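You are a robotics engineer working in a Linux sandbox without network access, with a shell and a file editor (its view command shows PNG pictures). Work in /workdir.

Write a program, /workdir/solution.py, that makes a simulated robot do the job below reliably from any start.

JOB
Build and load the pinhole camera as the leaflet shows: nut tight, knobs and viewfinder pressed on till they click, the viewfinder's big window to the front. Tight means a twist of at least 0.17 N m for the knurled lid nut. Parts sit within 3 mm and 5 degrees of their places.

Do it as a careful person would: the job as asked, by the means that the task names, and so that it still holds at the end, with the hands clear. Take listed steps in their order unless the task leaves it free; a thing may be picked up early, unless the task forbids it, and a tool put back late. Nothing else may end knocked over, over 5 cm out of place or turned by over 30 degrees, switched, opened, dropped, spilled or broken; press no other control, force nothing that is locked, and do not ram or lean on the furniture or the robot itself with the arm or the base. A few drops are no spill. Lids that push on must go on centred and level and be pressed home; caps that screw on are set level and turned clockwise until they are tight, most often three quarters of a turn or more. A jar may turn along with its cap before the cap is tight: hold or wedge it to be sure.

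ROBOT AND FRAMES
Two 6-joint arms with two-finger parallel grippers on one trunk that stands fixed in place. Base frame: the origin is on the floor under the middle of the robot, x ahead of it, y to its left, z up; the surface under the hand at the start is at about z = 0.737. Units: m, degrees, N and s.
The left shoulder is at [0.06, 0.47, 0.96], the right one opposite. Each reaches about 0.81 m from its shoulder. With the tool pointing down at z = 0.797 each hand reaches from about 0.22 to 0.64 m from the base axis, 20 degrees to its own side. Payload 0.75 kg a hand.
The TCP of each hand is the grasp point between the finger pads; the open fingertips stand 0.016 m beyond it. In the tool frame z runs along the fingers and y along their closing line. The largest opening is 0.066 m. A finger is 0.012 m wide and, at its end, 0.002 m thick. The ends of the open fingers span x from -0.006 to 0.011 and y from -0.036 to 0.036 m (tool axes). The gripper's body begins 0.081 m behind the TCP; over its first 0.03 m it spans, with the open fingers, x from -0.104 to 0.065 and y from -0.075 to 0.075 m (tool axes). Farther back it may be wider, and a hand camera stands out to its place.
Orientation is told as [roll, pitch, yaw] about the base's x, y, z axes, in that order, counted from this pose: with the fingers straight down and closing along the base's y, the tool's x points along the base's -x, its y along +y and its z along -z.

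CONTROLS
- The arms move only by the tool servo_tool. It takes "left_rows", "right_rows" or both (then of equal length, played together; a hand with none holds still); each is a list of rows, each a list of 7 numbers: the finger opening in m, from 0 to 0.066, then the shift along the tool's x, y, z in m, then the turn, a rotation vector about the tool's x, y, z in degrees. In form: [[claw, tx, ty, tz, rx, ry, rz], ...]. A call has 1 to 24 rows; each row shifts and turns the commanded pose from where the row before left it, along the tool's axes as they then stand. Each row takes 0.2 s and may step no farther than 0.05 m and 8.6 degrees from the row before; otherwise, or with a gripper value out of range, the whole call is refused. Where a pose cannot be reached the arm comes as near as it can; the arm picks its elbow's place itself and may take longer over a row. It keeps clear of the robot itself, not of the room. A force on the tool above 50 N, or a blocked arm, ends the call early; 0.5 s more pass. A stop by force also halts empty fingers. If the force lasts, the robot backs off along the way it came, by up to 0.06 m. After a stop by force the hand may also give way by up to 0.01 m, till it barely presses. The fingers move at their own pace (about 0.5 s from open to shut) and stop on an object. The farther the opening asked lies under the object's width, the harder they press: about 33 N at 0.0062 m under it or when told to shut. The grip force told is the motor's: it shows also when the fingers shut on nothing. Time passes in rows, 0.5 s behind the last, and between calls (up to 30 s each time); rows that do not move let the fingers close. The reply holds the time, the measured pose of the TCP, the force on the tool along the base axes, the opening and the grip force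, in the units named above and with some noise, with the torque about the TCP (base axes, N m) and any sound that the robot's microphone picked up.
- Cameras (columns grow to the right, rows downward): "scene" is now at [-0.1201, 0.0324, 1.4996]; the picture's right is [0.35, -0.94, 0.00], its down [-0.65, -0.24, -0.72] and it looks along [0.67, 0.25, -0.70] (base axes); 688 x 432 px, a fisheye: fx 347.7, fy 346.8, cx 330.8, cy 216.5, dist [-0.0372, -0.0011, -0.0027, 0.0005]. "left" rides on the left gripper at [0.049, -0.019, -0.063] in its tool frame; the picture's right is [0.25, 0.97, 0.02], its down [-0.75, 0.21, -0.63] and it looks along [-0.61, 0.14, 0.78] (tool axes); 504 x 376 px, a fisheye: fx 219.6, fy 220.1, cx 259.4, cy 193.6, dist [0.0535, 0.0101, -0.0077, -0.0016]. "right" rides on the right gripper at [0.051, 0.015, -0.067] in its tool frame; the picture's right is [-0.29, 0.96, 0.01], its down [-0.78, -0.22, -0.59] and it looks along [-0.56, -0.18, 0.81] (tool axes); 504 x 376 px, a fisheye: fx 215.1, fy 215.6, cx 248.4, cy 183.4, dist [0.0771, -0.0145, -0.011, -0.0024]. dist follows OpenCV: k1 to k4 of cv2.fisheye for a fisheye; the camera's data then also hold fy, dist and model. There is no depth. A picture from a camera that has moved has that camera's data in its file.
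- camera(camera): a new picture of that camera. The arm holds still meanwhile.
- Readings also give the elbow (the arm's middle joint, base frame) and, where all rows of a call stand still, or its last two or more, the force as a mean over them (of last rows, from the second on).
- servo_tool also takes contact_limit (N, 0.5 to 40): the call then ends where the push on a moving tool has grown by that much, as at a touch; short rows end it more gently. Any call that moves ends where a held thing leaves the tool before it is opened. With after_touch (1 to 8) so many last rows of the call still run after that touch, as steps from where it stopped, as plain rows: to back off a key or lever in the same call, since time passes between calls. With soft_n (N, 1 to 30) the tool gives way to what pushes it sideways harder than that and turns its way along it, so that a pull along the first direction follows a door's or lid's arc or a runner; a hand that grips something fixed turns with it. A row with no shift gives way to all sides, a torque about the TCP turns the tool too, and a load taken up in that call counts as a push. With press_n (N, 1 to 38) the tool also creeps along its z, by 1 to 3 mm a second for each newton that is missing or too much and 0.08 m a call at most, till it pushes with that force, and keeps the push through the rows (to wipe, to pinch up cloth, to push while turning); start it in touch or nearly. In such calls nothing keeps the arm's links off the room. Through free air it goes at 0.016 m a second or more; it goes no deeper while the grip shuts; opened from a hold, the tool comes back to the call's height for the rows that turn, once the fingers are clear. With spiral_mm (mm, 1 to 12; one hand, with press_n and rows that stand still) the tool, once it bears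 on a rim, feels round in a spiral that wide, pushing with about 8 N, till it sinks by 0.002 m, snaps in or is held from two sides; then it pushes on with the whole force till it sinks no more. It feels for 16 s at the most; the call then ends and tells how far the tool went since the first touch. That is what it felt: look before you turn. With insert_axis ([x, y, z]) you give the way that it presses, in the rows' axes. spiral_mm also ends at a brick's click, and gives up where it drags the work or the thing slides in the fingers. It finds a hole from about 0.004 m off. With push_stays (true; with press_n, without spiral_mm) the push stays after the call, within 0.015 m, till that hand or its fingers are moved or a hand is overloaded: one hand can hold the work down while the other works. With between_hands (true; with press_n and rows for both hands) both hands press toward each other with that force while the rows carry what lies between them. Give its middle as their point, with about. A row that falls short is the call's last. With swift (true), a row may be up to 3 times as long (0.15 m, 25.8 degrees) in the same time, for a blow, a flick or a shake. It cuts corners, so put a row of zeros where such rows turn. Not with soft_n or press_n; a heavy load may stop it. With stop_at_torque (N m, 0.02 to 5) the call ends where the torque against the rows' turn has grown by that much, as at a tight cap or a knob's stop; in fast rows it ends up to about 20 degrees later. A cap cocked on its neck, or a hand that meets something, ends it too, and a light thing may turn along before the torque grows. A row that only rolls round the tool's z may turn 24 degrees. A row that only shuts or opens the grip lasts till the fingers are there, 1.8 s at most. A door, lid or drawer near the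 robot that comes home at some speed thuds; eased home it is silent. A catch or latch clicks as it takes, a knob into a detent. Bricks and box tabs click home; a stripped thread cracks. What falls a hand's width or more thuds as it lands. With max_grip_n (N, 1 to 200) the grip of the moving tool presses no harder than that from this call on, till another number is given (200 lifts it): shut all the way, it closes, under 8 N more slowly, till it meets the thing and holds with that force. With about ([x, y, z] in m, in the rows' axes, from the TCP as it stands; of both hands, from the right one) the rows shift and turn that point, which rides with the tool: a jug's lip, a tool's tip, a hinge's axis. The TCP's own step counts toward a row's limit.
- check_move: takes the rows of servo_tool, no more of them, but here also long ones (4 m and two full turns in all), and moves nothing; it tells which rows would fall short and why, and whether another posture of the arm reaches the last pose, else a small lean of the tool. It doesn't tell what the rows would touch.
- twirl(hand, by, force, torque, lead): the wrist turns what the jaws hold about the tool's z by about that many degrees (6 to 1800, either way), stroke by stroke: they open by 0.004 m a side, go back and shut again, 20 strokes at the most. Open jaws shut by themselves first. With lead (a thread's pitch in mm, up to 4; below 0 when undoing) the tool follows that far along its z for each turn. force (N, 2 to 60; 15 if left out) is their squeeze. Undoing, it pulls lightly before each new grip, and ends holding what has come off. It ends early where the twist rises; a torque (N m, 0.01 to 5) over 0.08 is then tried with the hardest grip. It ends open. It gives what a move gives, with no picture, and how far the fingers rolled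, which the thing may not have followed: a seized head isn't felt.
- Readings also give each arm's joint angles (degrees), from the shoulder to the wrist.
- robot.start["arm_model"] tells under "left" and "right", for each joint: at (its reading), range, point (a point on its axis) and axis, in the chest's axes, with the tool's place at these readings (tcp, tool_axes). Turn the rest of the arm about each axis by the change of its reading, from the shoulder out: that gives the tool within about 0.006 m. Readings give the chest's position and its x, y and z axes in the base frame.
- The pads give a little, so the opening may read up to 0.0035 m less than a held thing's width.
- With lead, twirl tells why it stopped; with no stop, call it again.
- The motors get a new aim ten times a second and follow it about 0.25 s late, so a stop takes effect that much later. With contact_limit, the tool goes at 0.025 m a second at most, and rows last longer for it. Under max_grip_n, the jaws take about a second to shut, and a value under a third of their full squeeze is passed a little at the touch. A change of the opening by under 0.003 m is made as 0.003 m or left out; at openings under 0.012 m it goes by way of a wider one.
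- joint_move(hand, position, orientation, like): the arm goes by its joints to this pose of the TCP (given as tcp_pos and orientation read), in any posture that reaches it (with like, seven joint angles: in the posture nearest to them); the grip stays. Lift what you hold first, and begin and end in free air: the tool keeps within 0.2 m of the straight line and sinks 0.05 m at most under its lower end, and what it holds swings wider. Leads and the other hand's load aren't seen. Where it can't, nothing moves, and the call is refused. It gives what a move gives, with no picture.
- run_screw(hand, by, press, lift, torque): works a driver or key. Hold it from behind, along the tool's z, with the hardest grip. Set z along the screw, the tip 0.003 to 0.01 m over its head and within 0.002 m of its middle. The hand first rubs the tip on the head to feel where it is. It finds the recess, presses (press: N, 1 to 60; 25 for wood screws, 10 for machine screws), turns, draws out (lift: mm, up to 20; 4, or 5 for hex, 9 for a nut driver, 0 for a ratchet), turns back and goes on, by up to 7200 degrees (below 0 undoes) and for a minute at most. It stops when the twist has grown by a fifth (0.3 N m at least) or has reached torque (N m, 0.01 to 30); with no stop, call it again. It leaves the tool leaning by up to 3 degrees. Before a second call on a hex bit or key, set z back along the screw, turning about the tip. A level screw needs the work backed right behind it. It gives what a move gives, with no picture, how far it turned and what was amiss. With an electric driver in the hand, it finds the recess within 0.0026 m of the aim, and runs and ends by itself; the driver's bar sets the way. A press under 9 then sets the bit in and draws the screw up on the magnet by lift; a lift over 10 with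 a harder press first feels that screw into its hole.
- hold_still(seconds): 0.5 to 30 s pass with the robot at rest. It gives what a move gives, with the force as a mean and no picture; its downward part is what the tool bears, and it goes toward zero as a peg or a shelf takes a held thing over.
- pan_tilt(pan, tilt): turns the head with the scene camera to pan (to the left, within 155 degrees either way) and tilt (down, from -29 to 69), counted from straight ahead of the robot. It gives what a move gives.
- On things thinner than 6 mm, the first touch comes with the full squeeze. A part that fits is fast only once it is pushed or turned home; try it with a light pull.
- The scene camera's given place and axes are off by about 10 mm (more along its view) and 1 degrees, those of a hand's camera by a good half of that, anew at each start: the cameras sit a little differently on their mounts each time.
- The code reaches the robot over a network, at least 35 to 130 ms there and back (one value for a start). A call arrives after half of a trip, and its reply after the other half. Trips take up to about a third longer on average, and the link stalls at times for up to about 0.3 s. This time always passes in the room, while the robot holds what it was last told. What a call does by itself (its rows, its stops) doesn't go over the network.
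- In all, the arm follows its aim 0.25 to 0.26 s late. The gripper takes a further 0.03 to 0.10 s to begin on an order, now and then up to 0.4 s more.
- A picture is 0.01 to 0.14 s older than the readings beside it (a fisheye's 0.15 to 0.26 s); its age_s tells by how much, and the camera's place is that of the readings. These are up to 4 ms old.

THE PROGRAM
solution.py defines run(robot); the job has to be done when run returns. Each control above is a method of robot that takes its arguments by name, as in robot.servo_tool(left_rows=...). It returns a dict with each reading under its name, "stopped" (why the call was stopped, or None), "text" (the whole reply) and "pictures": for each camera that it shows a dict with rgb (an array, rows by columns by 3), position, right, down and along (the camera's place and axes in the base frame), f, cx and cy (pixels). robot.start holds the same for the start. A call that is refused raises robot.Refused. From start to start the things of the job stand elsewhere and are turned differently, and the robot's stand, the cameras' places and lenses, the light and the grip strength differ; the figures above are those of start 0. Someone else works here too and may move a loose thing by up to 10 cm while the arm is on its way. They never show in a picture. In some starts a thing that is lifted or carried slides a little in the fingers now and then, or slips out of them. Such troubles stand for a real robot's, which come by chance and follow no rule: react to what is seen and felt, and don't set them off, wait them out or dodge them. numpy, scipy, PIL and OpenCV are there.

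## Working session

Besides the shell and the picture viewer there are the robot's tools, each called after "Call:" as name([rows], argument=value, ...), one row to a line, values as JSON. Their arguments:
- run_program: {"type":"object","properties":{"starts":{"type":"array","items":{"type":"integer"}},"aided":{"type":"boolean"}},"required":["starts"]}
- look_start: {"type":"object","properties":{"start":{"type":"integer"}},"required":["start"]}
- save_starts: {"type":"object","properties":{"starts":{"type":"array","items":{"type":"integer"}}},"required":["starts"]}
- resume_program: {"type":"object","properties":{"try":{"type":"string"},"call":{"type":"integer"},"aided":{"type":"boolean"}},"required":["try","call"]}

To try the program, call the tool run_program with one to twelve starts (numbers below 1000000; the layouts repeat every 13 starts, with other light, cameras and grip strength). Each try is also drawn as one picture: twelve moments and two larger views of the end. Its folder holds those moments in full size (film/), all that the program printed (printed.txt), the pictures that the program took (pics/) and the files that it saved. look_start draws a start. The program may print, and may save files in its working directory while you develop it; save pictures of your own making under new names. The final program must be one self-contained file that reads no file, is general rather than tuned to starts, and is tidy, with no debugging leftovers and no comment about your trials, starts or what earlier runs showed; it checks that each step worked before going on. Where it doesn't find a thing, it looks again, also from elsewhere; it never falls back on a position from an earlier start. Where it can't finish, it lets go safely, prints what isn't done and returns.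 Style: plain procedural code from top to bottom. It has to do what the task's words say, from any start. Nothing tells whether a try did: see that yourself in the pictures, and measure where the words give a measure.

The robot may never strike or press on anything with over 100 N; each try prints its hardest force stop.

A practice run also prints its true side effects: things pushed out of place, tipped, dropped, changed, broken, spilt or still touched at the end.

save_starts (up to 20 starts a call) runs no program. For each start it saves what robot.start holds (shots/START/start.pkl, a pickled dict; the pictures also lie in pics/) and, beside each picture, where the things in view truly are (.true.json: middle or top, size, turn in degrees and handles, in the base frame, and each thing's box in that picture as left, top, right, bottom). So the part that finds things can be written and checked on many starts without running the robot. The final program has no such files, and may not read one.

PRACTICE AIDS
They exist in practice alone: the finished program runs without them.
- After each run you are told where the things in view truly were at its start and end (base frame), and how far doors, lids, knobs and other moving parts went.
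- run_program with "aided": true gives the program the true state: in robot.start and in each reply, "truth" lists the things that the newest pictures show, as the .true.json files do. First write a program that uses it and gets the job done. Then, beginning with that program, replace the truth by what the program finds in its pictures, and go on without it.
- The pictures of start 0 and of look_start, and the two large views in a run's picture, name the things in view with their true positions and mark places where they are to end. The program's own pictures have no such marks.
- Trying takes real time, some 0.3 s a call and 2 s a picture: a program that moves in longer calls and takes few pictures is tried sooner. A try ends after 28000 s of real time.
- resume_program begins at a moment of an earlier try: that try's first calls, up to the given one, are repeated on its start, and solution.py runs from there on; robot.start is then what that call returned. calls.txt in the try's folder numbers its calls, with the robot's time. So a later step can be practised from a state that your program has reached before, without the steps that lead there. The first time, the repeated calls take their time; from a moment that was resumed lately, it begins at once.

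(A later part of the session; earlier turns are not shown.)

```bash
cd /workdir && cat src/d_arm.py src/e_look.py
```

```text
# ---------------------------------------------------------------- the arms' kinematics

SIDE = {"left": -1, "right": 1}
SHOULDER = {"left": np.array([0.06, 0.47, 0.96]), "right": np.array([0.06, -0.47, 0.96])}
UPPER_ARM = np.array([0.05955, 0, 0.3])
FOREARM = 0.3
WRIST = 0.1997
LOWEST = np.array([-100, -60, 27, -168, 12, -168]) * DEG
HIGHEST = np.array([100, 66, 150, 168, 120, 168]) * DEG
SAG = np.array([0, 1.5, 0.3, 0, 0, 0]) * DEG              # how far a joint rests from its aim, at half a metre's reach
PLAY = np.array([0.17, 1.1, 0.4, 0.17, 0.17, 0.15]) * DEG   # how far its aim must lead before it moves
IDLE_TORQUES = np.array([0, 0.8, 0])
STIFFNESS = np.array([120, 150, 250, 60, 60, 16.0])         # N m per radian


def arm_frames(hand, q):
    """Pose of each joint and of the tool, and the joints' axes."""
    s = SIDE[hand]
    steps = ((SHOULDER[hand], s * Z, q[0]), (0 * X, Y, q[1]), (UPPER_ARM, Y, q[2] - np.pi / 2),
             (FOREARM * X, s * X, q[3]), (0 * X, Y, q[4]), (0 * X, s * X, q[5]), (WRIST * X, Y, np.pi / 2))
    pose, poses, axes = np.eye(4), [], []
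    for link, axis, angle in steps:
        joint = turn(axis * angle)
        joint[:3, 3] = link
        pose = pose @ joint
        poses.append(pose)
        axes.append(pose[:3, :3] @ axis)
    return poses, np.array(axes[:6])


def arm_pose(hand, q):
    return arm_frames(hand, q)[0][-1]


def arm_jacobian(hand, q, point=(0, 0, 0)):
    """Motion of a point of the tool (given in tool axes) and the tool's turn, per joint."""
    poses, axes = arm_frames(hand, q)
    levers = apply(poses[-1], point) - np.array([p[:3, 3] for p in poses[:6]])
    return np.vstack([np.cross(axes, levers).T, axes.T])


def arm_angles(hand, pose):
    """Joint angles for a tool pose, or None beyond the arm's length."""
    wrist = pose[:3, 3] - WRIST * pose[:3, 2] - SHOULDER[hand]
    far, upper = length(wrist), length(UPPER_ARM)
    if not 0.1 < far < upper + FOREARM:
        return None
    from_up = np.arccos(wrist[2] / far)
    shoulder = from_up - np.arccos((upper ** 2 + far ** 2 - FOREARM ** 2) / (2 * upper * far)) - np.arctan2(*UPPER_ARM[::2])
    forearm = from_up + np.arccos((FOREARM ** 2 + far ** 2 - upper ** 2) / (2 * FOREARM * far))
    m = (turn(Z * heading(wrist)) @ turn(Y * (forearm - np.pi / 2))).T @ pose @ turn(-Y * np.pi / 2)
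    s = SIDE[hand]
    return np.array([s * heading(wrist), shoulder, forearm - shoulder, s * np.arctan2(m[1, 0], -m[2, 0]),
                     np.arccos(np.clip(m[0, 0], -1, 1)), s * np.arctan2(m[0, 1], m[0, 2])])


def angles_for(job, hand, pose, slack=0.0):
    """The joint readings that put the real tool at a pose, or None. slack widens the joints' ranges."""
    q = arm_angles(hand, pose)
    if q is None:
        return None
    q = wrap(q - job[hand]["offsets"])
    return q if np.all(q > LOWEST - slack) and np.all(q < HIGHEST + slack) else None


def tool_pose(job, hand, q=None):
    """Where the tool really is, by the calibrated arm."""
    return arm_pose(hand, (job[hand]["q"] if q is None else q) + job[hand]["offsets"])


# ---------------------------------------------------------------- moving soft joints with friction

def read_pose(reading, hand):
    pose = shift(reading[hand + "_tcp_pos"])
    pose[:3, :3] = Rotation.from_euler("xyz", reading[hand + "_orientation"], degrees=True).as_matrix() * (-1, 1, -1)
    return pose


def take_reading(job, reading):
    """Keep a reply's joint angles (refined by the finer TCP reading), openings, motor torques and sounds."""
    job["reading"] = reading
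    for hand in HANDS:
        arm = job[hand]
        q = np.delete(reading[hand + "_joint angles"], 2) * DEG
        weights = 1 / np.repeat([0.05 * MM, 0.03 * DEG], 3)
        slopes = arm_jacobian(hand, q) * weights[:, None]
        miss = gap(arm_pose(hand, q), read_pose(reading, hand)) * weights
        arm["q"] = q + np.linalg.solve(slopes.T @ slopes + np.eye(6) / (0.05 * DEG) ** 2, slopes.T @ miss)
        arm["width"] = reading[hand + "_grip_width"]
        arm["torques"] = arm_jacobian(hand, arm["q"], -WRIST * Z)[:3].T @ reading.get(hand + "_mean force", reading[hand + "_force"])
    job["sounds"] += [reading["heard"]] if "heard" in reading else []
    return reading


def load_share(hand, q):
    """Sag and friction of the shoulder grow with the arm's reach."""
    share = np.ones(6)
    share[1] = length(apply(arm_pose(hand, q), -0.13 * Z)[:2] - SHOULDER[hand][:2]) / 0.5
    return share


def find_aim(job, hand):
    """After the robot has set its own aim, work out from the motor torques where that lies."""
    arm = job[hand]
    take_reading(job, job["robot"].servo_tool(**{hand + "_rows": [[arm["claw"], 0, 0, 0, 0, 0, 0]] * 5}))
    lead = -SAG * load_share(hand, arm["q"])
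    lead[1:3] -= (arm["torques"][1:3] - IDLE_TORQUES[1:]) / STIFFNESS[1:3]
    arm.update(lead=-SAG, aim_q=arm["q"] + lead, aim=arm_pose(hand, arm["q"] + lead))


def strained(job, hand):
    """Whether an arm's motors work against more than their friction."""
    return bool(np.any(np.abs(job[hand]["torques"][:3] - IDLE_TORQUES) > (2.0, 5.3, 4.0)))


def send(job, hand, aims, pace=0.04, **options):
    """Lead the arm's aim through joint angles. Gives False if the call was cut short."""
    arm = job[hand]
    steps = []
    aim, last = arm["aim"], arm["aim_q"]
    for goal in aims:
        pieces = [arm_pose(hand, q) for q in np.linspace(last, goal, 7)]
        speed = 6 * np.abs([gap(a, b) for a, b in zip(pieces, pieces[1:])])
        count = max(np.linalg.norm(speed[:, :3], axis=1).max() / pace, np.linalg.norm(speed[:, 3:], axis=1).max() / (8 * DEG))
        for q in np.linspace(last, goal, int(count) + 2)[1:]:
            row = gap(np.eye(4), inv(aim) @ arm_pose(hand, q)) * (count > 0)
            row = np.concatenate([row[:3].round(4), (row[3:] / DEG).round(2)])
            aim = aim @ shift(row[:3]) @ turn(row[3:] * DEG)
            steps.append(([float(arm["claw"]), *row.tolist()], aim, q))
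        last = goal
    for first in range(0, len(steps), 24):
        chunk = steps[first:first + 24]
        reply = take_reading(job, job["robot"].servo_tool(**{hand + "_rows": [s[0] for s in chunk]}, **options))
        _, arm["aim"], arm["aim_q"] = chunk[-1]
        if reply["stopped"] or "out of reach" in reply["text"]:
            find_aim(job, hand)
            return False
    return True


def learn_leads(job, hand, before, goal, way):
    """From how the joints that were driven one way missed their goals, learn their sag and friction and where their aims lie."""
    arm, share = job[hand], load_share(hand, goal)
    most = 0.8 * DEG + 0.15 * np.abs(goal - before)[:3].max()
    stuck = way * (arm["q"] - before) < 0.02 * DEG
    miss = (np.clip((goal - arm["q"]) / share, -most, most) + stuck * way * 0.02 * DEG) * (way != 0)
    turned_round = (way != arm["way"]) & (np.abs(goal - before) > 0.6 * DEG)
    widening = np.clip(arm["play"] + 0.15 * miss * way * turned_round, 0.6 * PLAY, 1.5 * PLAY) - arm["play"]
    lead = arm["lead"] + 0.8 * miss - widening * way
    arm.update(play=arm["play"] + widening, lead=np.clip(lead, -1.3 * SAG - 0.3 * DEG, -0.7 * SAG + 0.3 * DEG))
    if np.any(lead != arm["lead"]):
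        arm["aim_q"] = arm["aim_q"] - (lead - arm["lead"]) * share
        arm["aim"] = arm_pose(hand, arm["aim_q"])


def drive(job, hand, path, pace=0.04, joints=np.ones(6, bool), free=True):
    """Take some joints through a path, leading their aims by sag and friction; the others keep their aims.

    Gives False if the move was cut short or, where it was to end in free air, ends against something."""
    arm = job[hand]
    before = last = arm["q"]
    aims, way = [], arm["way"] * ~joints
    for q in path:
        moving = joints & (np.abs(q - last) > 0.03 * DEG)
        way, last = np.where(moving, np.sign(q - last), way), np.where(moving, q, last)
        lead = (arm["lead"] + way * arm["play"]) * load_share(hand, q)
        if len(path) > 1 and not aims:
            aims.append(np.where(joints, before + lead, arm["aim_q"]))
        aims.append(np.where(joints, q + lead, arm["aim_q"]))
    went = send(job, hand, aims + [aims[-1]] * 3, pace) and not (free and strained(job, hand))
    if went and free:
        learn_leads(job, hand, before, last, way * joints)
    note("  STRAINED", hand, arm["torques"][:3]) if not went else None
    arm["way"] = way
    return went


def pause(job, hand, rows=1):
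    return send(job, hand, [job[hand]["aim_q"]] * rows)


def relax(job, hand):
    """Let an arm rest where it is, pushing no way."""
    return drive(job, hand, [job[hand]["q"]], 0.01, free=False)


def set_claw(job, hand, opening, **options):
    job[hand]["claw"] = float(np.clip(opening, 0, OPEN))
    return send(job, hand, [job[hand]["aim_q"]] * 2, **options)


def glide(job, hand, goal, pace=0.02, free=True):
    """Move the tool along a straight line."""
    start = tool_pose(job, hand)
    step = gap(start, goal)
    count = int(max(length(step[:3]) / 0.02, length(step[3:]) / (7 * DEG))) + 2
    path = [angles_for(job, hand, moved(start, step * k / count), 5 * DEG) for k in range(1, count + 1)]
    path = [q for q in path if q is not None]
    return bool(path) and drive(job, hand, path, pace, free=free)


def landing(job, hand, goal, point):
    """For a point of the tool: its height over its goal, its miss if the shoulder alone lowered it, and its motion per joint."""
    miss = gap(tool_pose(job, hand) @ shift(point), goal @ shift(point))
    slopes = arm_jacobian(hand, job[hand]["q"] + job[hand]["offsets"], point)
    return -miss[2], miss - slopes[:, 1] * miss[2] / slopes[2, 1], slopes


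def wrist_step(slopes, miss):
    """The step of the wrist's joints and the shoulder that makes up a miss in place and heading."""
    step = np.zeros(6)
    step[[1, 3, 4, 5]] = np.linalg.lstsq(slopes[np.ix_([0, 1, 2, 5], [1, 3, 4, 5])], miss[[0, 1, 2, 5]], rcond=0.01)[0]
    return step


def settle(job, hand, goal, point, within, over=0.0, leeway=1.5 * MM, tries=10):
    """Nudge the joints, last those of the wrist alone, till a point of the tool hangs at a height over where goal has it."""
    for attempt in range(tries + 1):
        height, miss, slopes = landing(job, hand, goal, point)
        step = wrist_step(slopes, miss)
        askew = length((miss - slopes @ step)[3:]) > 0.7 * DEG + 8 * within
        level = abs(height - over) < leeway and (over == 0 or job[hand]["way"][1] > 0)
        lift = over - height if over == 0 else over + 1.5 * leeway - height if height < over - 0.5 * leeway else min(over - height, -MM)
        if length(miss[:2]) < within and abs(miss[5]) < 0.1 * DEG + 10 * within and level and not askew:
            return True
        if askew:
            step = np.linalg.solve(slopes.T @ slopes + 1e-6 * np.eye(6), slopes.T @ miss)
        step[1] = (step[1] + lift / slopes[2, 1]) * (askew or not level)
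        least = np.append(np.array([0.6 * MM] * 3 + [0.5 * within] * 2) / np.linalg.norm(slopes[:3, :5], axis=0), 0.2 * DEG)
        step = np.clip(0.85 * step, -4 * DEG, 4 * DEG) * (np.abs(step) > least)
        if attempt == tries or not drive(job, hand, [job[hand]["q"] + step], joints=step != 0):
            break
    return False


def sink(job, hand, depth):
    """Lower the tool with the shoulder alone. Where something stops it, it bears on that with half a newton per mm left."""
    arm = job[hand]
    step = np.eye(6)[1] * -depth / arm_jacobian(hand, arm["q"] + arm["offsets"])[2, 1]
    return drive(job, hand, [arm["q"] + step], 0.004, step != 0, False)
# ---------------------------------------------------------------- taking pictures

OPEN = 0.066
FINGER_TIP = np.array([(-1.3, 0, 15.4), (8.5, 0, 15.4), (8.5, 2.0, 15.4), (-1.3, 2.0, 15.4)]) * MM   # y from the pad outwards
FINGER_ROOT = np.array([(-28.4, 7.6, -60), (23.7, 7.6, -60), (23.7, 35.2, -60), (-28.4, 35.2, -60)]) * MM
KNUCKLE = np.array([(-30, 7, -110), (30, 36, -34)]) * MM
FINGER_EDGES = np.array([((-1.9, 0.17, 13.69), (-21.23, 5.58, -40)), ((0.2, 0, 15.45), (7.0, 0, 15.45)),
                         ((8.73, 2.5, 14.29), (15.65, 17.57, -20))]) * MM
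WORK_AREA = np.array([(0.24, -0.62), (0.86, 0.62)])


def pixel_grid(image, step=1):
    return np.dstack(np.meshgrid(np.arange(0, image.shape[1], step), np.arange(0, image.shape[0], step)))


def in_work_area(points):
    return np.all((points[..., :2] > WORK_AREA[0]) & (points[..., :2] < WORK_AREA[1]), -1)


def finger_depth(view, mount, width):
    """How far away a hand's fingers are at each pixel (inf beside them), for a camera at a pose in the tool's frame."""
    ways = rays({**view, "pose": mount}, pixel_grid(view["rgb"], 2) + 0.5).astype(np.float32)
    depth = np.full(ways.shape[:2], np.inf)
    wedge = [(unit(np.cross(FINGER_ROOT[k] - FINGER_ROOT[k - 1], FINGER_TIP[k] - FINGER_ROOT[k])), FINGER_TIP[k]) for k in range(4)]
    wedge += [(Z, FINGER_TIP[0]), (-Z, FINGER_ROOT[0])]
    knuckle = [(sign * axis, corner) for sign, corner in zip((-1, 1), KNUCKLE) for axis in (X, Y, Z)]
    knuckle[-1] = (unit((1, 0, 0.62)), np.array([16, 0, -20]) * MM)
    knuckle.append((unit((-1, 0, 1.1)), np.array([16, 0, -20]) * MM))
    for side in ((1, 1, 1), (1, -1, 1)):
        eye = mount[:3, 3] * side - Y * width / 2
        for faces in (wedge, knuckle):
            near, far = np.full(depth.shape, 6 * MM), np.full(depth.shape, 1.0)
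            for normal, point in faces:
                speed = ways @ (normal * side) + 1e-9
                meets = ((point - eye) @ normal + 0.3 * MM) / speed
                near, far = np.where(speed < 0, np.maximum(near, meets), near), np.where(speed > 0, np.minimum(far, meets), far)
            depth = np.where(near < far, np.minimum(near, depth), depth)
    return ndimage.minimum_filter(np.kron(depth, np.ones((2, 2))), 3)[:len(view["rgb"]), :view["rgb"].shape[1]]


def make_view(job, camera, picture):
    """A picture with its camera's best known pose, in colours relative to the table, and its usable pixels."""
    view = {key: picture[key] for key in ("f", "fy", "cx", "cy", "dist", "rgb")}
    axes = Rotation.from_matrix(np.column_stack([picture["right"], picture["down"], picture["along"]])).as_matrix()
    view.update(camera=camera, table=job["table"], pose=frame(*axes.T, picture["position"]))
    rgb = view["rgb"].astype(np.float32)
    free = np.zeros(rgb.shape[:2], bool)
    free[2:-2, 2:-2] = True
    free &= np.linalg.norm(pixel_grid(rgb) - np.array(rgb.shape[1::-1]) / 2, axis=2) < rgb.shape[1] / 2 - 5
    view["fingers"] = np.full(free.shape, np.inf)
    if camera in HANDS:
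        arm = job[camera]
        view.update(q=arm["q"], width=arm["width"])
        if arm["fingers_seen"]:
            view["pose"] = tool_pose(job, camera) @ arm["mount"]
            free &= np.isinf(finger_depth(view, arm["mount"], arm["width"]))
            view["fingers"] = finger_depth(view, inv(tool_pose(job, OTHER[camera])) @ view["pose"], job[OTHER[camera]]["width"])
    table = in_work_area(on_level(view, pixel_grid(rgb, 4), job["table"])) & free[::4, ::4]
    colours = rgb[::4, ::4][table if table.sum() > 300 else free[::4, ::4]]
    brightness = colours.min(1)
    white = np.median(colours[brightness >= 0.8 * np.percentile(brightness, 93)], 0)
    view.update(image=rgb / np.maximum(white, 10), free=free.astype(np.float32))
    return view


def snap(job, camera):
    return make_view(job, camera, job["robot"].camera(camera=camera)["pictures"][camera])


# ---------------------------------------------------------------- calibration

def fit_fingers(view, mount):
    """The hand camera's pose on the tool, from the outline of the open fingers. Also gives the share found."""
    counts = (40, 8, 40)
    points = np.vstack([np.linspace(a, b, n) for (a, b), n in zip(FINGER_EDGES, counts)]) + Y * view["width"] / 2
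    along = np.repeat(unit(FINGER_EDGES[:, 1] - FINGER_EDGES[:, 0]), counts, axis=0)
    inside = np.tile((0, view["width"] / 2 + 6 * MM, -5 * MM), (len(points), 1))
    points, along, inside = (np.vstack([a, a * (1, -1, 1)]) for a in (points, along, inside))
    spread = np.array([8 * MM, 8 * MM, 14 * MM, 0.4 * DEG, 0.4 * DEG, 0.4 * DEG])

    def seen_from(change):
        return {**view, "pose": mount @ moved(np.eye(4), change * spread)}

    def pixels_and_normals(change):
        trial = seen_from(change)
        pixels = project(trial, points)
        normals = unit(project(trial, points + 1e-4 * along) - pixels)[:, ::-1] * (1, -1)
        return pixels, normals * np.sign(np.sum((pixels - project(trial, inside)) * normals, 1))[:, None]

    results = []
    for guess in np.random.default_rng(0).normal(size=(80, 3)) * np.linspace(0, 1.3, 80)[:, None]:
        change = np.append(guess, np.zeros(3))
        for reach in (40, 25, 12, 6, 3):
            pixels, normals = pixels_and_normals(change)
            place, strength = edge_peaks(view, pixels, normals, np.full((len(points), 3), 1.6), reach)
            pick = np.argmax(strength * np.exp(-(place / reach) ** 2), 1)
            place, strength = (a[np.arange(len(points)), pick] for a in (place, strength))
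            goal = pixels + normals * place[:, None]
            change = least_squares(lambda c: np.append(np.sum((project(seen_from(c), points) - goal) * normals, 1) * strength, c / 2),
                                   change, loss="soft_l1", f_scale=reach / 8, max_nfev=10).x
        results.append((float(np.mean((np.abs(place) < 0.7) & (strength > 0.2))), seen_from(change)["pose"]))
        if results[-1][0] > 0.68:
            break
    return max(results, key=lambda result: result[0])


def note_body(job, view, found):
    """Keep a sighting of the body for the calibration."""
    to_camera = np.kron(np.eye(2), view["pose"][:3, :3].T)
    seen = inv(view["pose"]) @ found["pose"]
    swing = np.eye(6)
    swing[:3, 3:] = np.cross(np.eye(3), seen[:3, 3]).T
    doubt = to_camera @ np.linalg.inv(found["information"] + np.eye(6)) @ to_camera.T
    doubt += swing @ np.diag(np.repeat([0.25 * MM, 0.06 * DEG], 3) ** 2) @ swing.T
    job["sightings"].append({"hand": view["camera"], "q": view["q"], "seen": seen, "scale": job["scale"],
                             "stand": job["stand"], "weights": np.linalg.cholesky(np.linalg.inv(doubt)).T})


def calibrate(job):
    """Fit the joints' offsets, the cameras' mounts, the kit's size and the table's height to all sightings of the body.

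    Gives the misfit that is left, in units of the expected noise."""
    stands = sorted({s["stand"] for s in job["sightings"]})
    spread = np.concatenate([np.tile([*np.array([2, 0.6, 0.6, 4, 3, 4]) * DEG, *[0.5 * MM] * 3, *[0.2 * DEG] * 3], 2), [0.06, 0.03]])
    start = []
    for stand in stands:
        s = [s for s in job["sightings"] if s["stand"] == stand][-1]
        body = tool_pose(job, s["hand"], s["q"]) @ job[s["hand"]]["mount"] @ s["seen"]
        start += [body[0, 3], body[1, 3], heading(body[:, 0])]

    def unpack(x):
        values = x[:26] * spread
        arms = {hand: (v[:6], moved(job[hand]["finger_mount"], v[6:])) for hand, v in zip(HANDS, values[:24].reshape(2, 12))}
        bodies = {stand: shift(v[0], v[1], TABLE + values[25]) @ turn(Z * v[2]) for stand, v in zip(stands, x[26:].reshape(-1, 3))}
        return arms, 1 + values[24], bodies

    def misfit(x):
        arms, scale, bodies = unpack(x)
        out = [x[:26]]
        for s in job["sightings"]:
            offsets, mount = arms[s["hand"]]
            expected = inv(arm_pose(s["hand"], s["q"] + offsets) @ mount) @ bodies[s["stand"]]
            expected[:3, 3] *= s["scale"] / scale
            out.append(s["weights"] @ gap(expected, s["seen"]))
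        return np.concatenate(out)

    best = least_squares(misfit, np.concatenate([job["calibration"], start]), loss="soft_l1", f_scale=3, x_scale="jac", max_nfev=30)
    arms, scale, bodies = unpack(best.x)
    for hand in HANDS:
        job[hand]["offsets"], job[hand]["mount"] = arms[hand]
    job.update(calibration=best.x[:26], table=bodies[stands[-1]][2, 3])
    job["places"]["body"] = bodies[stands[-1]]
    set_scale(job, scale)
    return float(np.sqrt(np.mean(best.fun ** 2)))


def set_scale(job, scale):
    """Make all shapes at the kit's size; the body's includes the parts fitted on its outside."""
    body = SOLIDS["body"] + [(axis, np.add(low, SEATS[name][0]), np.add(high, SEATS[name][0]), paint)
                             for name in job["fitted"] if name not in INSIDE for axis, low, high, paint in SOLIDS[name]]
    job.update(scale=scale, shapes={name: make_shape(solids, scale) for name, solids in {**SOLIDS, "body": body}.items()})
    job["shapes"]["leaflet"] = make_shape(box(-510, 510, -10, 30, -10, 735, "print"), job["leaflet"][3])


TABLE = 0.74
UNKNOWN_HEIGHT = 0.075          # the arms keep this far over the table while they search it


def new_job(robot):
    """Everything that the program knows about the robot and the kit."""
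    job = {"robot": robot, "table": TABLE, "leaflet": (0.8, 0, 0, 0.42), "calibration": np.zeros(26), "sightings": [],
           "unknown_height": UNKNOWN_HEIGHT, "stand": 0, "places": {}, "fitted": [], "sounds": [], "dice": np.random.default_rng(0)}
    set_scale(job, 1.0)
    for hand in HANDS:
        job[hand] = {"offsets": np.zeros(6), "mount": np.eye(4), "fingers_seen": False, "claw": OPEN, "holds": None,
                     "lead": -SAG, "play": PLAY, "way": np.zeros(6)}
    take_reading(job, robot.start)
    for hand in HANDS:
        view = make_view(job, hand, robot.start["pictures"][hand])
        mount = fit_fingers(view, inv(read_pose(robot.start, hand)) @ view["pose"])[1]
        job[hand].update(mount=mount, finger_mount=mount, fingers_seen=True)
        find_aim(job, hand)
    return job
```

```bash
cd /workdir && cat src/f_space.py src/g_find.py
```

```text
# ---------------------------------------------------------------- keeping clear of things

def finger_skin():
    """Balls (x, y, z, radius) that cover one finger; y counts from its pad."""
    balls = []
    for back in np.array([0, 3, 7, 12, 18, 25, 35, 47, 60, 75.4]) * MM:
        corners = FINGER_TIP + (FINGER_ROOT - FINGER_TIP) * back / (75.4 * MM)
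        corners[:, 0] = np.where(corners[:, 0] < 0, np.minimum(corners[:, 0], -6 * MM), np.maximum(corners[:, 0], 10 * MM))
        ring = np.vstack([corners, (corners + np.roll(corners, 1, 0)) / 2])
        balls += [(*point, 0.1 * back) for point in ring]
    return np.array(balls)


def ball_block(xs, ys, zs, radius):
    return np.array([(x, y, z, radius) for x in xs for y in ys for z in zs]) * MM


FINGER_SKIN = finger_skin()
HAND_SKIN = np.vstack([ball_block((-14, 14), range(-63, 64, 21), (-97, -122), 20),       # the fingers' rail
                       ball_block((-82, -50), (-10, 10), (-103, -132), 26),               # the block on its back
                       ball_block([45], (-12, 12), [-98], 22), ball_block([0], [0], (-160, -200), 48)])
PLATFORM = (0.2, 0.84)          # front and top of the plate that the arms stand on
JOINT_LEVERS = (0.6, 0.6, 0.4, 0.25, 0.25, 0.1)
PARKED = np.array([0, -35, 110, 0, 95, 0]) * DEG


def hand_skin(job, hand, width):
    fingers = FINGER_SKIN + (0, width / 2, 0, 0)
    return np.vstack([fingers, fingers * (1, -1, 1, 1), HAND_SKIN, np.append(job[hand]["mount"][:3, 3], 20 * MM)])


def part_skin(job, name, pose, radius=0.0):
    points = job["shapes"][name]["edge_points"]
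    points = apply(pose, points[::len(points) // 150 + 1])
    return np.column_stack([points, np.full(len(points), radius)])


def carried(pose, balls):
    return np.column_stack([apply(pose, balls[:, :3]), balls[:, 3]])


def arm_skin(job, hand, q):
    """Balls that cover the forearm, the hand and what it holds."""
    arm = job[hand]
    poses, _ = arm_frames(hand, q + arm["offsets"])
    balls = [carried(poses[-1], hand_skin(job, hand, arm["width"]))]
    balls.append(np.column_stack([np.linspace(poses[2][:3, 3], poses[3][:3, 3], 7), np.full(7, 45 * MM)]))
    if arm["holds"]:
        balls.append(part_skin(job, arm["holds"], poses[-1] @ arm["held"]))
    return np.vstack(balls)


def distance_to(shape, pose, points):
    """Signed distance of points from a shape."""
    local = np.abs(apply(inv(pose), points)[:, None] - shape["centres"])
    flat = np.stack([np.hypot(local[..., 0], local[..., 1]), 0 * local[..., 1], local[..., 2]], -1)
    beyond = np.where(shape["round"][:, None], flat, local) - shape["halves"]
    return (np.linalg.norm(np.maximum(beyond, 0), axis=2) + np.minimum(beyond.max(2), 0)).min(1)


def room_clearance(job, balls):
    x, z, radius = balls[:, 0], balls[:, 2], balls[:, 3]
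    return float((np.minimum(z - job["table"] - job["unknown_height"], np.maximum(x - PLATFORM[0], z - PLATFORM[1])) - radius).min())


def clearance(job, balls, ignore=()):
    """Least distance of balls from the things on the table, up to 4 cm."""
    least = 0.04
    for name, pose in job["places"].items():
        shape = job["shapes"][name]
        close = balls[np.linalg.norm(balls[:, :3] - apply(pose, shape["middle"]), axis=1) - balls[:, 3] < shape["radius"] + least]
        doubt = (0.01 if len(job["sightings"]) > 3 else 0.05) * (name == "leaflet")
        if name not in ignore and len(close):
            least = min(least, float((distance_to(shape, pose, close[:, :3]) - close[:, 3]).min()) - doubt)
    return least


def balls_apart(balls, others):
    return float((cdist(balls[:, :3], others[:, :3]) - balls[:, 3:] - others[:, 3]).min())


def arms_apart(job, hand, q):
    """Least distance of an arm at some joint angles from the other arm."""
    other = arm_skin(job, OTHER[hand], job[OTHER[hand]]["q"])
    return balls_apart(arm_skin(job, hand, q), other[other[:, 3] > MM])


def arm_clearance(job, hand, q):
    """Least distance of an arm from the room, the things and the other arm."""
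    balls = arm_skin(job, hand, q)
    return min(room_clearance(job, balls), clearance(job, balls), arms_apart(job, hand, q))


def is_clear(job, hand, a, b, ends, wanted):
    """Whether the joints can go straight from a to b with the wanted room, or near the path's ends with what these have."""
    for q in job["dice"].permutation(np.linspace(a, b, int(np.abs(b - a) @ JOINT_LEVERS / 0.022) + 2)):
        if arm_clearance(job, hand, q) < min(wanted, *(room - 3 * MM + 3 * wanted * np.abs(q - end) @ JOINT_LEVERS for end, room in ends)):
            return False
    return True


def raised(job, hand, q, height):
    """The joint angles with the wrist lifted, and drawn in where the arm is too short, the tool keeping its direction."""
    pose = tool_pose(job, hand, q)
    inward = unit((SHOULDER[hand] - pose[:3, 3]) * (1, 1, 0))
    for pull in (0, 0.15, 0.3, 0.5):
        lifted = angles_for(job, hand, shift(height * (Z + pull * inward)) @ pose, 3 * DEG)
        if lifted is not None and np.abs(lifted - q).max() < 60 * DEG:
            return lifted
    return q - np.array([0, 1.7 * height, 0, 0, 0, 0])


def withdrawn(job, hand, q, height, back, aside):
    """The joint angles with the hand drawn back toward its shoulder, lifted, and swung toward its own side."""
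    pose = tool_pose(job, hand, q)
    nearer = angles_for(job, hand, shift(back * unit((SHOULDER[hand] + 0.2 * X - pose[:3, 3]) * (1, 1, 0))) @ pose, 3 * DEG)
    q = raised(job, hand, nearer if nearer is not None and np.abs(nearer - q).max() < 80 * DEG else q, height)
    return q - np.array([2 * aside, 0, 0, 0, 0, 0])


DETOURS = [(0.05, 0, 0), (0.1, 0, 0), (0.01, 0.06, 0), (0.01, 0, 0.05), (0.16, 0, 0), (0.05, 0.07, 0), (0.06, 0, 0.07),
           (0.03, 0.13, 0), (0.02, 0, 0.14), (0.1, 0.15, 0), (0.12, 0, 0.14), (0.06, 0.1, 0.15)]


def route(job, hand, goal):
    """A path to joint angles, higher or wider where the direct one passes close to something. None if all are blocked."""
    start = job[hand]["q"]
    ends = [(q, arm_clearance(job, hand, q)) for q in (start, goal)]
    for wanted in (0.035, 0.02, 0.008):
        if is_clear(job, hand, start, goal, ends, wanted):
            return [(start + goal) / 2, goal]
        corners = ([], [])
        for detour in DETOURS:
            for side, end in enumerate((start, goal)):
                corner = withdrawn(job, hand, end, *detour)
                if is_clear(job, hand, end, corner, ends, wanted):
                    corners[side].append(corner)
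                    for partner in corners[1 - side]:
                        first, second = (partner, corner) if side else (corner, partner)
                        if is_clear(job, hand, first, second, ends, wanted):
                            return [first] * 3 + [second] * 3 + [(second + 2 * goal) / 3, goal]
    note("  no path", hand)
    return None


def travel(job, hand, goal):
    """Take an arm to joint angles by a free path. Gives whether it got there."""
    path = None if goal is None else route(job, hand, goal)
    if path is None or not drive(job, hand, path):
        return False
    return np.abs(job[hand]["q"] - goal) @ JOINT_LEVERS < 0.02 or drive(job, hand, [goal])


def park(job, hand):
    return np.abs(job[hand]["q"] - PARKED).max() < 5 * DEG or travel(job, hand, PARKED)


# ---------------------------------------------------------------- choosing where to look from

def tool_axes(bearing, lean, spin):
    """The tool leaning from straight down toward a bearing, and spun about its own axis."""
    return turn(Z * bearing) @ turn(-Y * lean) @ turn(Z * spin) @ np.diag([-1.0, 1, -1, 1])


def hidden_by_things(job, eye, point, ignore):
    way = unit(point - eye)[None]
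    return any(cast(job["shapes"][name], apply(inv(pose), eye), way @ pose[:3, :3])[0][0] < length(point - eye)
               for name, pose in job["places"].items() if name not in ignore)


def look_poses(job, hand, point, distance, slope, bearing, ignore, room):
    """Free postures, best first, that show a point from about a distance, looking down at about a slope and along a bearing."""
    mount = job[hand]["mount"]
    sight = unit(np.array([0.0, 0, 0.06]) - mount[:3, 3])
    outward = heading(point - SHOULDER[hand])
    options = []
    for lean, side in [(0, 0)] + [(a, b) for a in (15, 30, 45, 60, 75) for b in range(-90, 91, 30 if a < 40 else 15)]:
        for spin in range(-160, 161, 20 if lean < 20 else 40):
            axes = tool_axes(outward + side * DEG, lean * DEG, spin * DEG)
            way = axes[:3, :3] @ sight
            cost = 2 * abs(np.arcsin(-way[2]) - slope) + 0.2 * lean * DEG
            cost += 0 if bearing is None else 2.5 * np.cos(slope) * abs(wrap(heading(way) - bearing))
            for farther in (0, 0.03, 0.07) if cost < 2.5 else ():
                eye = point - way * (distance + farther)
                q = angles_for(job, hand, shift(eye - axes[:3, :3] @ mount[:3, 3]) @ axes)
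                if q is not None:
                    options.append((cost + 9 * farther + 0.1 * np.abs(q - job[hand]["q"]).max(), q, eye))
    for _, q, eye in sorted(options, key=lambda option: option[0]):
        if not hidden_by_things(job, eye, point, ignore) and arm_clearance(job, hand, q) >= room:
            yield q


def look_at(job, hand, point, distance, slope=55 * DEG, bearing=None, ignore=(), room=0.02):
    """Take a picture of a point with a hand's camera. None if the hand gets nowhere near."""
    for _ in range(2):
        for _, q in zip(range(4), look_poses(job, hand, point, distance, slope, bearing, ignore, room)):
            if travel(job, hand, q):
                return snap(job, hand)
        park(job, hand)
    return None


def nearest_hand(point):
    return "left" if point[1] > 0 else "right"


# ---------------------------------------------------------------- recognising things in pictures

UPRIGHT, UPSIDE_DOWN = np.eye(4), turn(X * np.pi)
ON_FRONT, ON_BACK, ON_LEFT, ON_RIGHT = (turn(axis * np.pi / 2) for axis in (X, -X, Y, -Y))
RESTS = {       # how each thing may lie on the table, the likeliest way first
    "body": [UPRIGHT], "slide holder": [UPRIGHT], "knob holder": [UPRIGHT], "lid": [UPRIGHT],
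    "film": [UPRIGHT, ON_FRONT], "spool": [UPRIGHT, ON_FRONT], "nut": [UPRIGHT, ON_FRONT],
    "knob": [UPSIDE_DOWN, ON_FRONT], "second knob": [UPSIDE_DOWN, ON_FRONT],
    "finder": [UPRIGHT, ON_LEFT, ON_RIGHT, UPSIDE_DOWN, ON_FRONT, ON_BACK],
    "mask": [ON_BACK], "plate": [ON_BACK], "shutter": [ON_BACK, turn(X * 84.5 * DEG)],
}
ROUND = ("film", "spool", "nut", "knob", "second knob")
SLIDES = ("mask", "plate", "shutter")
KNOBS = ("knob", "second knob")
NESTS = {       # what each holder may hold, and where (mm)
    "slide holder": (SLIDES, [(0, -44, 4), (0, 0, 4), (0, 44, 4)]), "knob holder": (KNOBS, [(-22.3, 0, 4), (22.3, 0, 4)]),
}
LEAFLET_INK = [(-0.17, 0.685, 0.29, 0.025, 0.45), (-0.34, 0.065, 0.1, 0.035, 0.3), (-0.06, 0.12, 0.11, 0.07, 0.6), (0.3, 0.12, 0.165, 0.06, 0.5)]
LEAFLET_INK += [(-0.355 + 0.24 * (k % 4), 0.515 - 0.215 * (k // 4), 0.09, 0.055, ink)   # middle and half size in widths, darkness
                for k, ink in enumerate((0.7, 0.4, 0.4, 0.4, 0.4, 0.4, 0.25, 0.3))]
LEAFLET_LEAN = turn(-X * 30 * DEG)


def find_leaflet(job, views):
    """Place the leaflet, which the arms must keep off, by the pattern of its pictures."""
    u, v = np.mgrid[-0.48:0.49:0.04, 0.015:0.72:0.04].reshape(2, -1)
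    ink = sum(dark * np.clip(0.5 + np.minimum(a - np.abs(u - x), b - np.abs(v - y)) / 0.04, 0, 1) for x, y, a, b, dark in LEAFLET_INK)
    board = apply(LEAFLET_LEAN, np.column_stack([u, 0 * u, v]))
    darkness = []
    for view in views:
        light = cv2.GaussianBlur(view["image"].min(2), (0, 0), 2.5) + 0.05
        darkness.append(1 - light / cv2.blur(ndimage.maximum_filter(light, 35), (35, 35)))

    def likeness(guesses):
        x, y, yaw, width = guesses.T[..., None]
        flat = x + 1j * y + np.exp(1j * yaw) * width * (board[:, 0] + 1j * board[:, 1])
        points = np.stack([flat.real, flat.imag, job["table"] + width * board[:, 2]], -1)
        total = 0
        for view, dark in zip(views, darkness):
            pixels = project(view, points)
            seen = np.minimum(sample(dark, pixels), 0.6) - ink.mean()
            total += np.sum(sample(view["free"], pixels) * seen * (ink - ink.mean()), 1) * (0.3 if view["camera"] == "scene" else 1)
        return total

    spread = np.array([0.015, 0.015, 5 * DEG, 0.015])
    guesses = job["dice"].uniform((0.6, -0.3, -130 * DEG, 0.37), (0.95, 0.3, -50 * DEG, 0.47), (8000, 4))
    if "leaflet" in job["places"]:
        guesses = job["leaflet"] + job["dice"].normal(size=(800, 4)) * spread
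    for shrink in (1, 0.6, 0.35, 0.2, 0.1):
        best = guesses[np.argsort(-likeness(guesses))[:int(40 * shrink)]]
        guesses = np.repeat(best, 25, 0) + job["dice"].normal(size=(25 * len(best), 4)) * spread * shrink
    job["leaflet"] = x, y, yaw, _ = best[0]
    job["places"]["leaflet"] = shift(x, y, job["table"]) @ turn(Z * yaw) @ LEAFLET_LEAN
    set_scale(job, job["scale"])


def tones(colours):
    """Brightness and two colour ratios, as logarithms."""
    logs = np.log(np.maximum(colours, 0) + 0.06)
    return np.stack([logs.mean(-1), logs[..., 0] - logs[..., 1], logs[..., 1] - logs[..., 2]], -1)


def standing_out(view):
    """For each pixel, from 0 to 1: how surely it is other than the bare table, and how sharp an edge runs through it."""
    if "stands_out" not in view:
        tone = tones(cv2.GaussianBlur(view["image"], (0, 0), 1.0))
        bare = (view["free"] > 0) & (np.abs(tone) < (0.7, 0.08, 0.08)).all(2)
        for _ in range(3):
            sums = cv2.GaussianBlur(np.dstack([tone * bare[..., None], bare]).astype(np.float32), (0, 0), 16)
            ground = sums[..., :3] / (sums[..., 3:] + 1e-4)
            differs = np.linalg.norm((tone - ground) / (0.2, 0.08, 0.08), axis=2)
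            bare &= tone[..., 0] > ground[..., 0] - 0.08
        slope = np.hypot(*np.gradient(tone[..., 0] - cv2.GaussianBlur(tone[..., 0], (0, 0), 3)))
        sharp = slope / max(3.5 * np.median(slope[bare]), 0.01) - 1
        view["stands_out"] = np.clip([1.25 * (differs - 0.6), 2 * sharp], 0, 1).astype(np.float32)
    return view["stands_out"]


def patch_gains(job, view, name, point, cell, count):
    """For a square of a view round a point: its rays, and per paint how much better it explains them than what is known."""
    eye = view["pose"][:3, 3]
    across = unit(np.cross(point - eye, view["pose"][:3, 1]))
    steps = np.arange(-count, count + 1)[:, None] * cell
    points = point + steps * across + steps[:, None] * unit(np.cross(point - eye, across))
    pixels = project(view, points)
    alike = np.exp(-0.5 * np.sum(((tones(sample(view["image"], pixels)) - tones(COLOURS)[:, None, None]) / TONE_SPREADS[:, None, None]) ** 2, -1))
    thing, sharp = (sample(layer, pixels) for layer in standing_out(view))
    gains = thing * (1.1 + alike) - 1
    disc = cv2.getStructuringElement(cv2.MORPH_ELLIPSE, (int(0.008 / cell) * 2 + 1,) * 2)
    gains[GLOSSY[0]] = cv2.morphologyEx(sharp, cv2.MORPH_CLOSE, disc) * 1.4 * alike[GLOSSY[0]] - 0.6    # chrome shows by its edges
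    depth, paint, _ = (a.reshape(thing.shape) for a in cast_all(view, surroundings(job, name), pixels.reshape(-1, 2)))
    gains = np.where(np.isfinite(depth), alike - np.take_along_axis(alike, paint[None], 0) - 0.2, gains)
    in_sight = sample(view["free"], pixels) * (depth > length(point - eye) - 0.01)
    return unit(points - eye), (gains * in_sight * cell ** 2).astype(np.float32)


def colour_fit(job, views, name, pose):
    """The area (m2) of the pictures that a thing at a pose explains by its colours, less the area that speaks against it."""
    shape, total = job["shapes"][name], 0.0
    for view in views:
        ways, gains = patch_gains(job, view, name, apply(pose, shape["middle"]), shape["radius"] / 45, 45)
        paint = cast(shape, apply(inv(pose), view["pose"][:3, 3]), ways.reshape(-1, 3) @ pose[:3, :3])[1].reshape(1, 91, 91)
        total += float(np.sum(np.take_along_axis(gains, paint, 0) * (paint >= 0)))
    return total


def colour_matches(job, view, name, rest, spot, spread):
    """For each heading, the place near a spot where a thing that rests one way best explains a view, as (area, pose), best first."""
    shape, eye = job["shapes"][name], view["pose"][:3, 3]
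    rest = rest @ shift(-shape["middle"])
    point = np.append(spot[:2], job["table"] - apply(rest, shape["edge_points"])[:, 2].min() + shape["low"][2])
    spare = int(spread / shape["radius"] * 18) + 1
    ways, gains = patch_gains(job, view, name, point, shape["radius"] / 18, 18 + spare)
    matches = []
    for yaw in range(0, 360, 360 if name in ROUND and abs(rest[2, 2]) > 0.9 else 12):
        pose = shift(point) @ turn(Z * yaw * DEG) @ rest
        paint = cast(shape, apply(inv(pose), eye), ways[spare:-spare, spare:-spare].reshape(-1, 3) @ pose[:3, :3])[1].reshape(37, 37)
        areas = sum(cv2.matchTemplate(gains[k], (paint == k).astype(np.float32), cv2.TM_CCORR) for k in {0, *paint[paint >= 0]})
        row, column = np.unravel_index(areas.argmax(), areas.shape)
        way = ways[row + 18, column + 18]
        matches.append((float(areas.max()), shift(eye + way * (point[2] - eye[2]) / way[2] - point) @ pose))
    return sorted(matches, key=lambda match: -match[0])


def spun(pose, angle):
    """A pose turned about the upright through its origin."""
    return moved(pose, np.append(0 * X, angle * Z))


def fit_resting(job, views, name, pose, spread=4):
    """Fit the outline of a thing that rests at about a pose. Adds the area that its colours explain."""
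    tilt = 1.5 if name in SLIDES else 0.1
    found = refit(job, views, name, pose, freedom(pose, (spread, spread, 0.3), (tilt, tilt, 2 * spread)), 0.65, 3)
    return {**found, "area": colour_fit(job, views, name, found["pose"]) / len(views)}


def merit(found):
    return max(found["area"], 0.0) * found["share"] * (found["share"] > SEEN)


def recognise(job, view, names, spot, spread):
    """Which of some things lies near a spot in a view, and at what pose. None if no one's outline is there."""
    matches = []
    for name in names:
        for rank, rest in enumerate(RESTS[name]):
            area, pose = colour_matches(job, view, name, rest, spot, spread)[0]
            matches.append((area, 0.7 if rank or name in SLIDES else 1.0, name, rest, pose))
    most, best = 80 * MM ** 2, None
    for area, odds, name, rest, pose in sorted(matches, key=lambda match: -match[0] * match[1])[:10]:
        if area * odds > most:
            closer = colour_matches(job, view, name, rest, apply(pose, job["shapes"][name]["middle"]), 8 * MM)
            for _, pose in closer[:20 if name == "finder" else 5]:
                found = fit_resting(job, [view], name, pose)
                if odds * merit(found) > most:
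                    most, best = odds * merit(found), {**found, "name": name}
    return best
```

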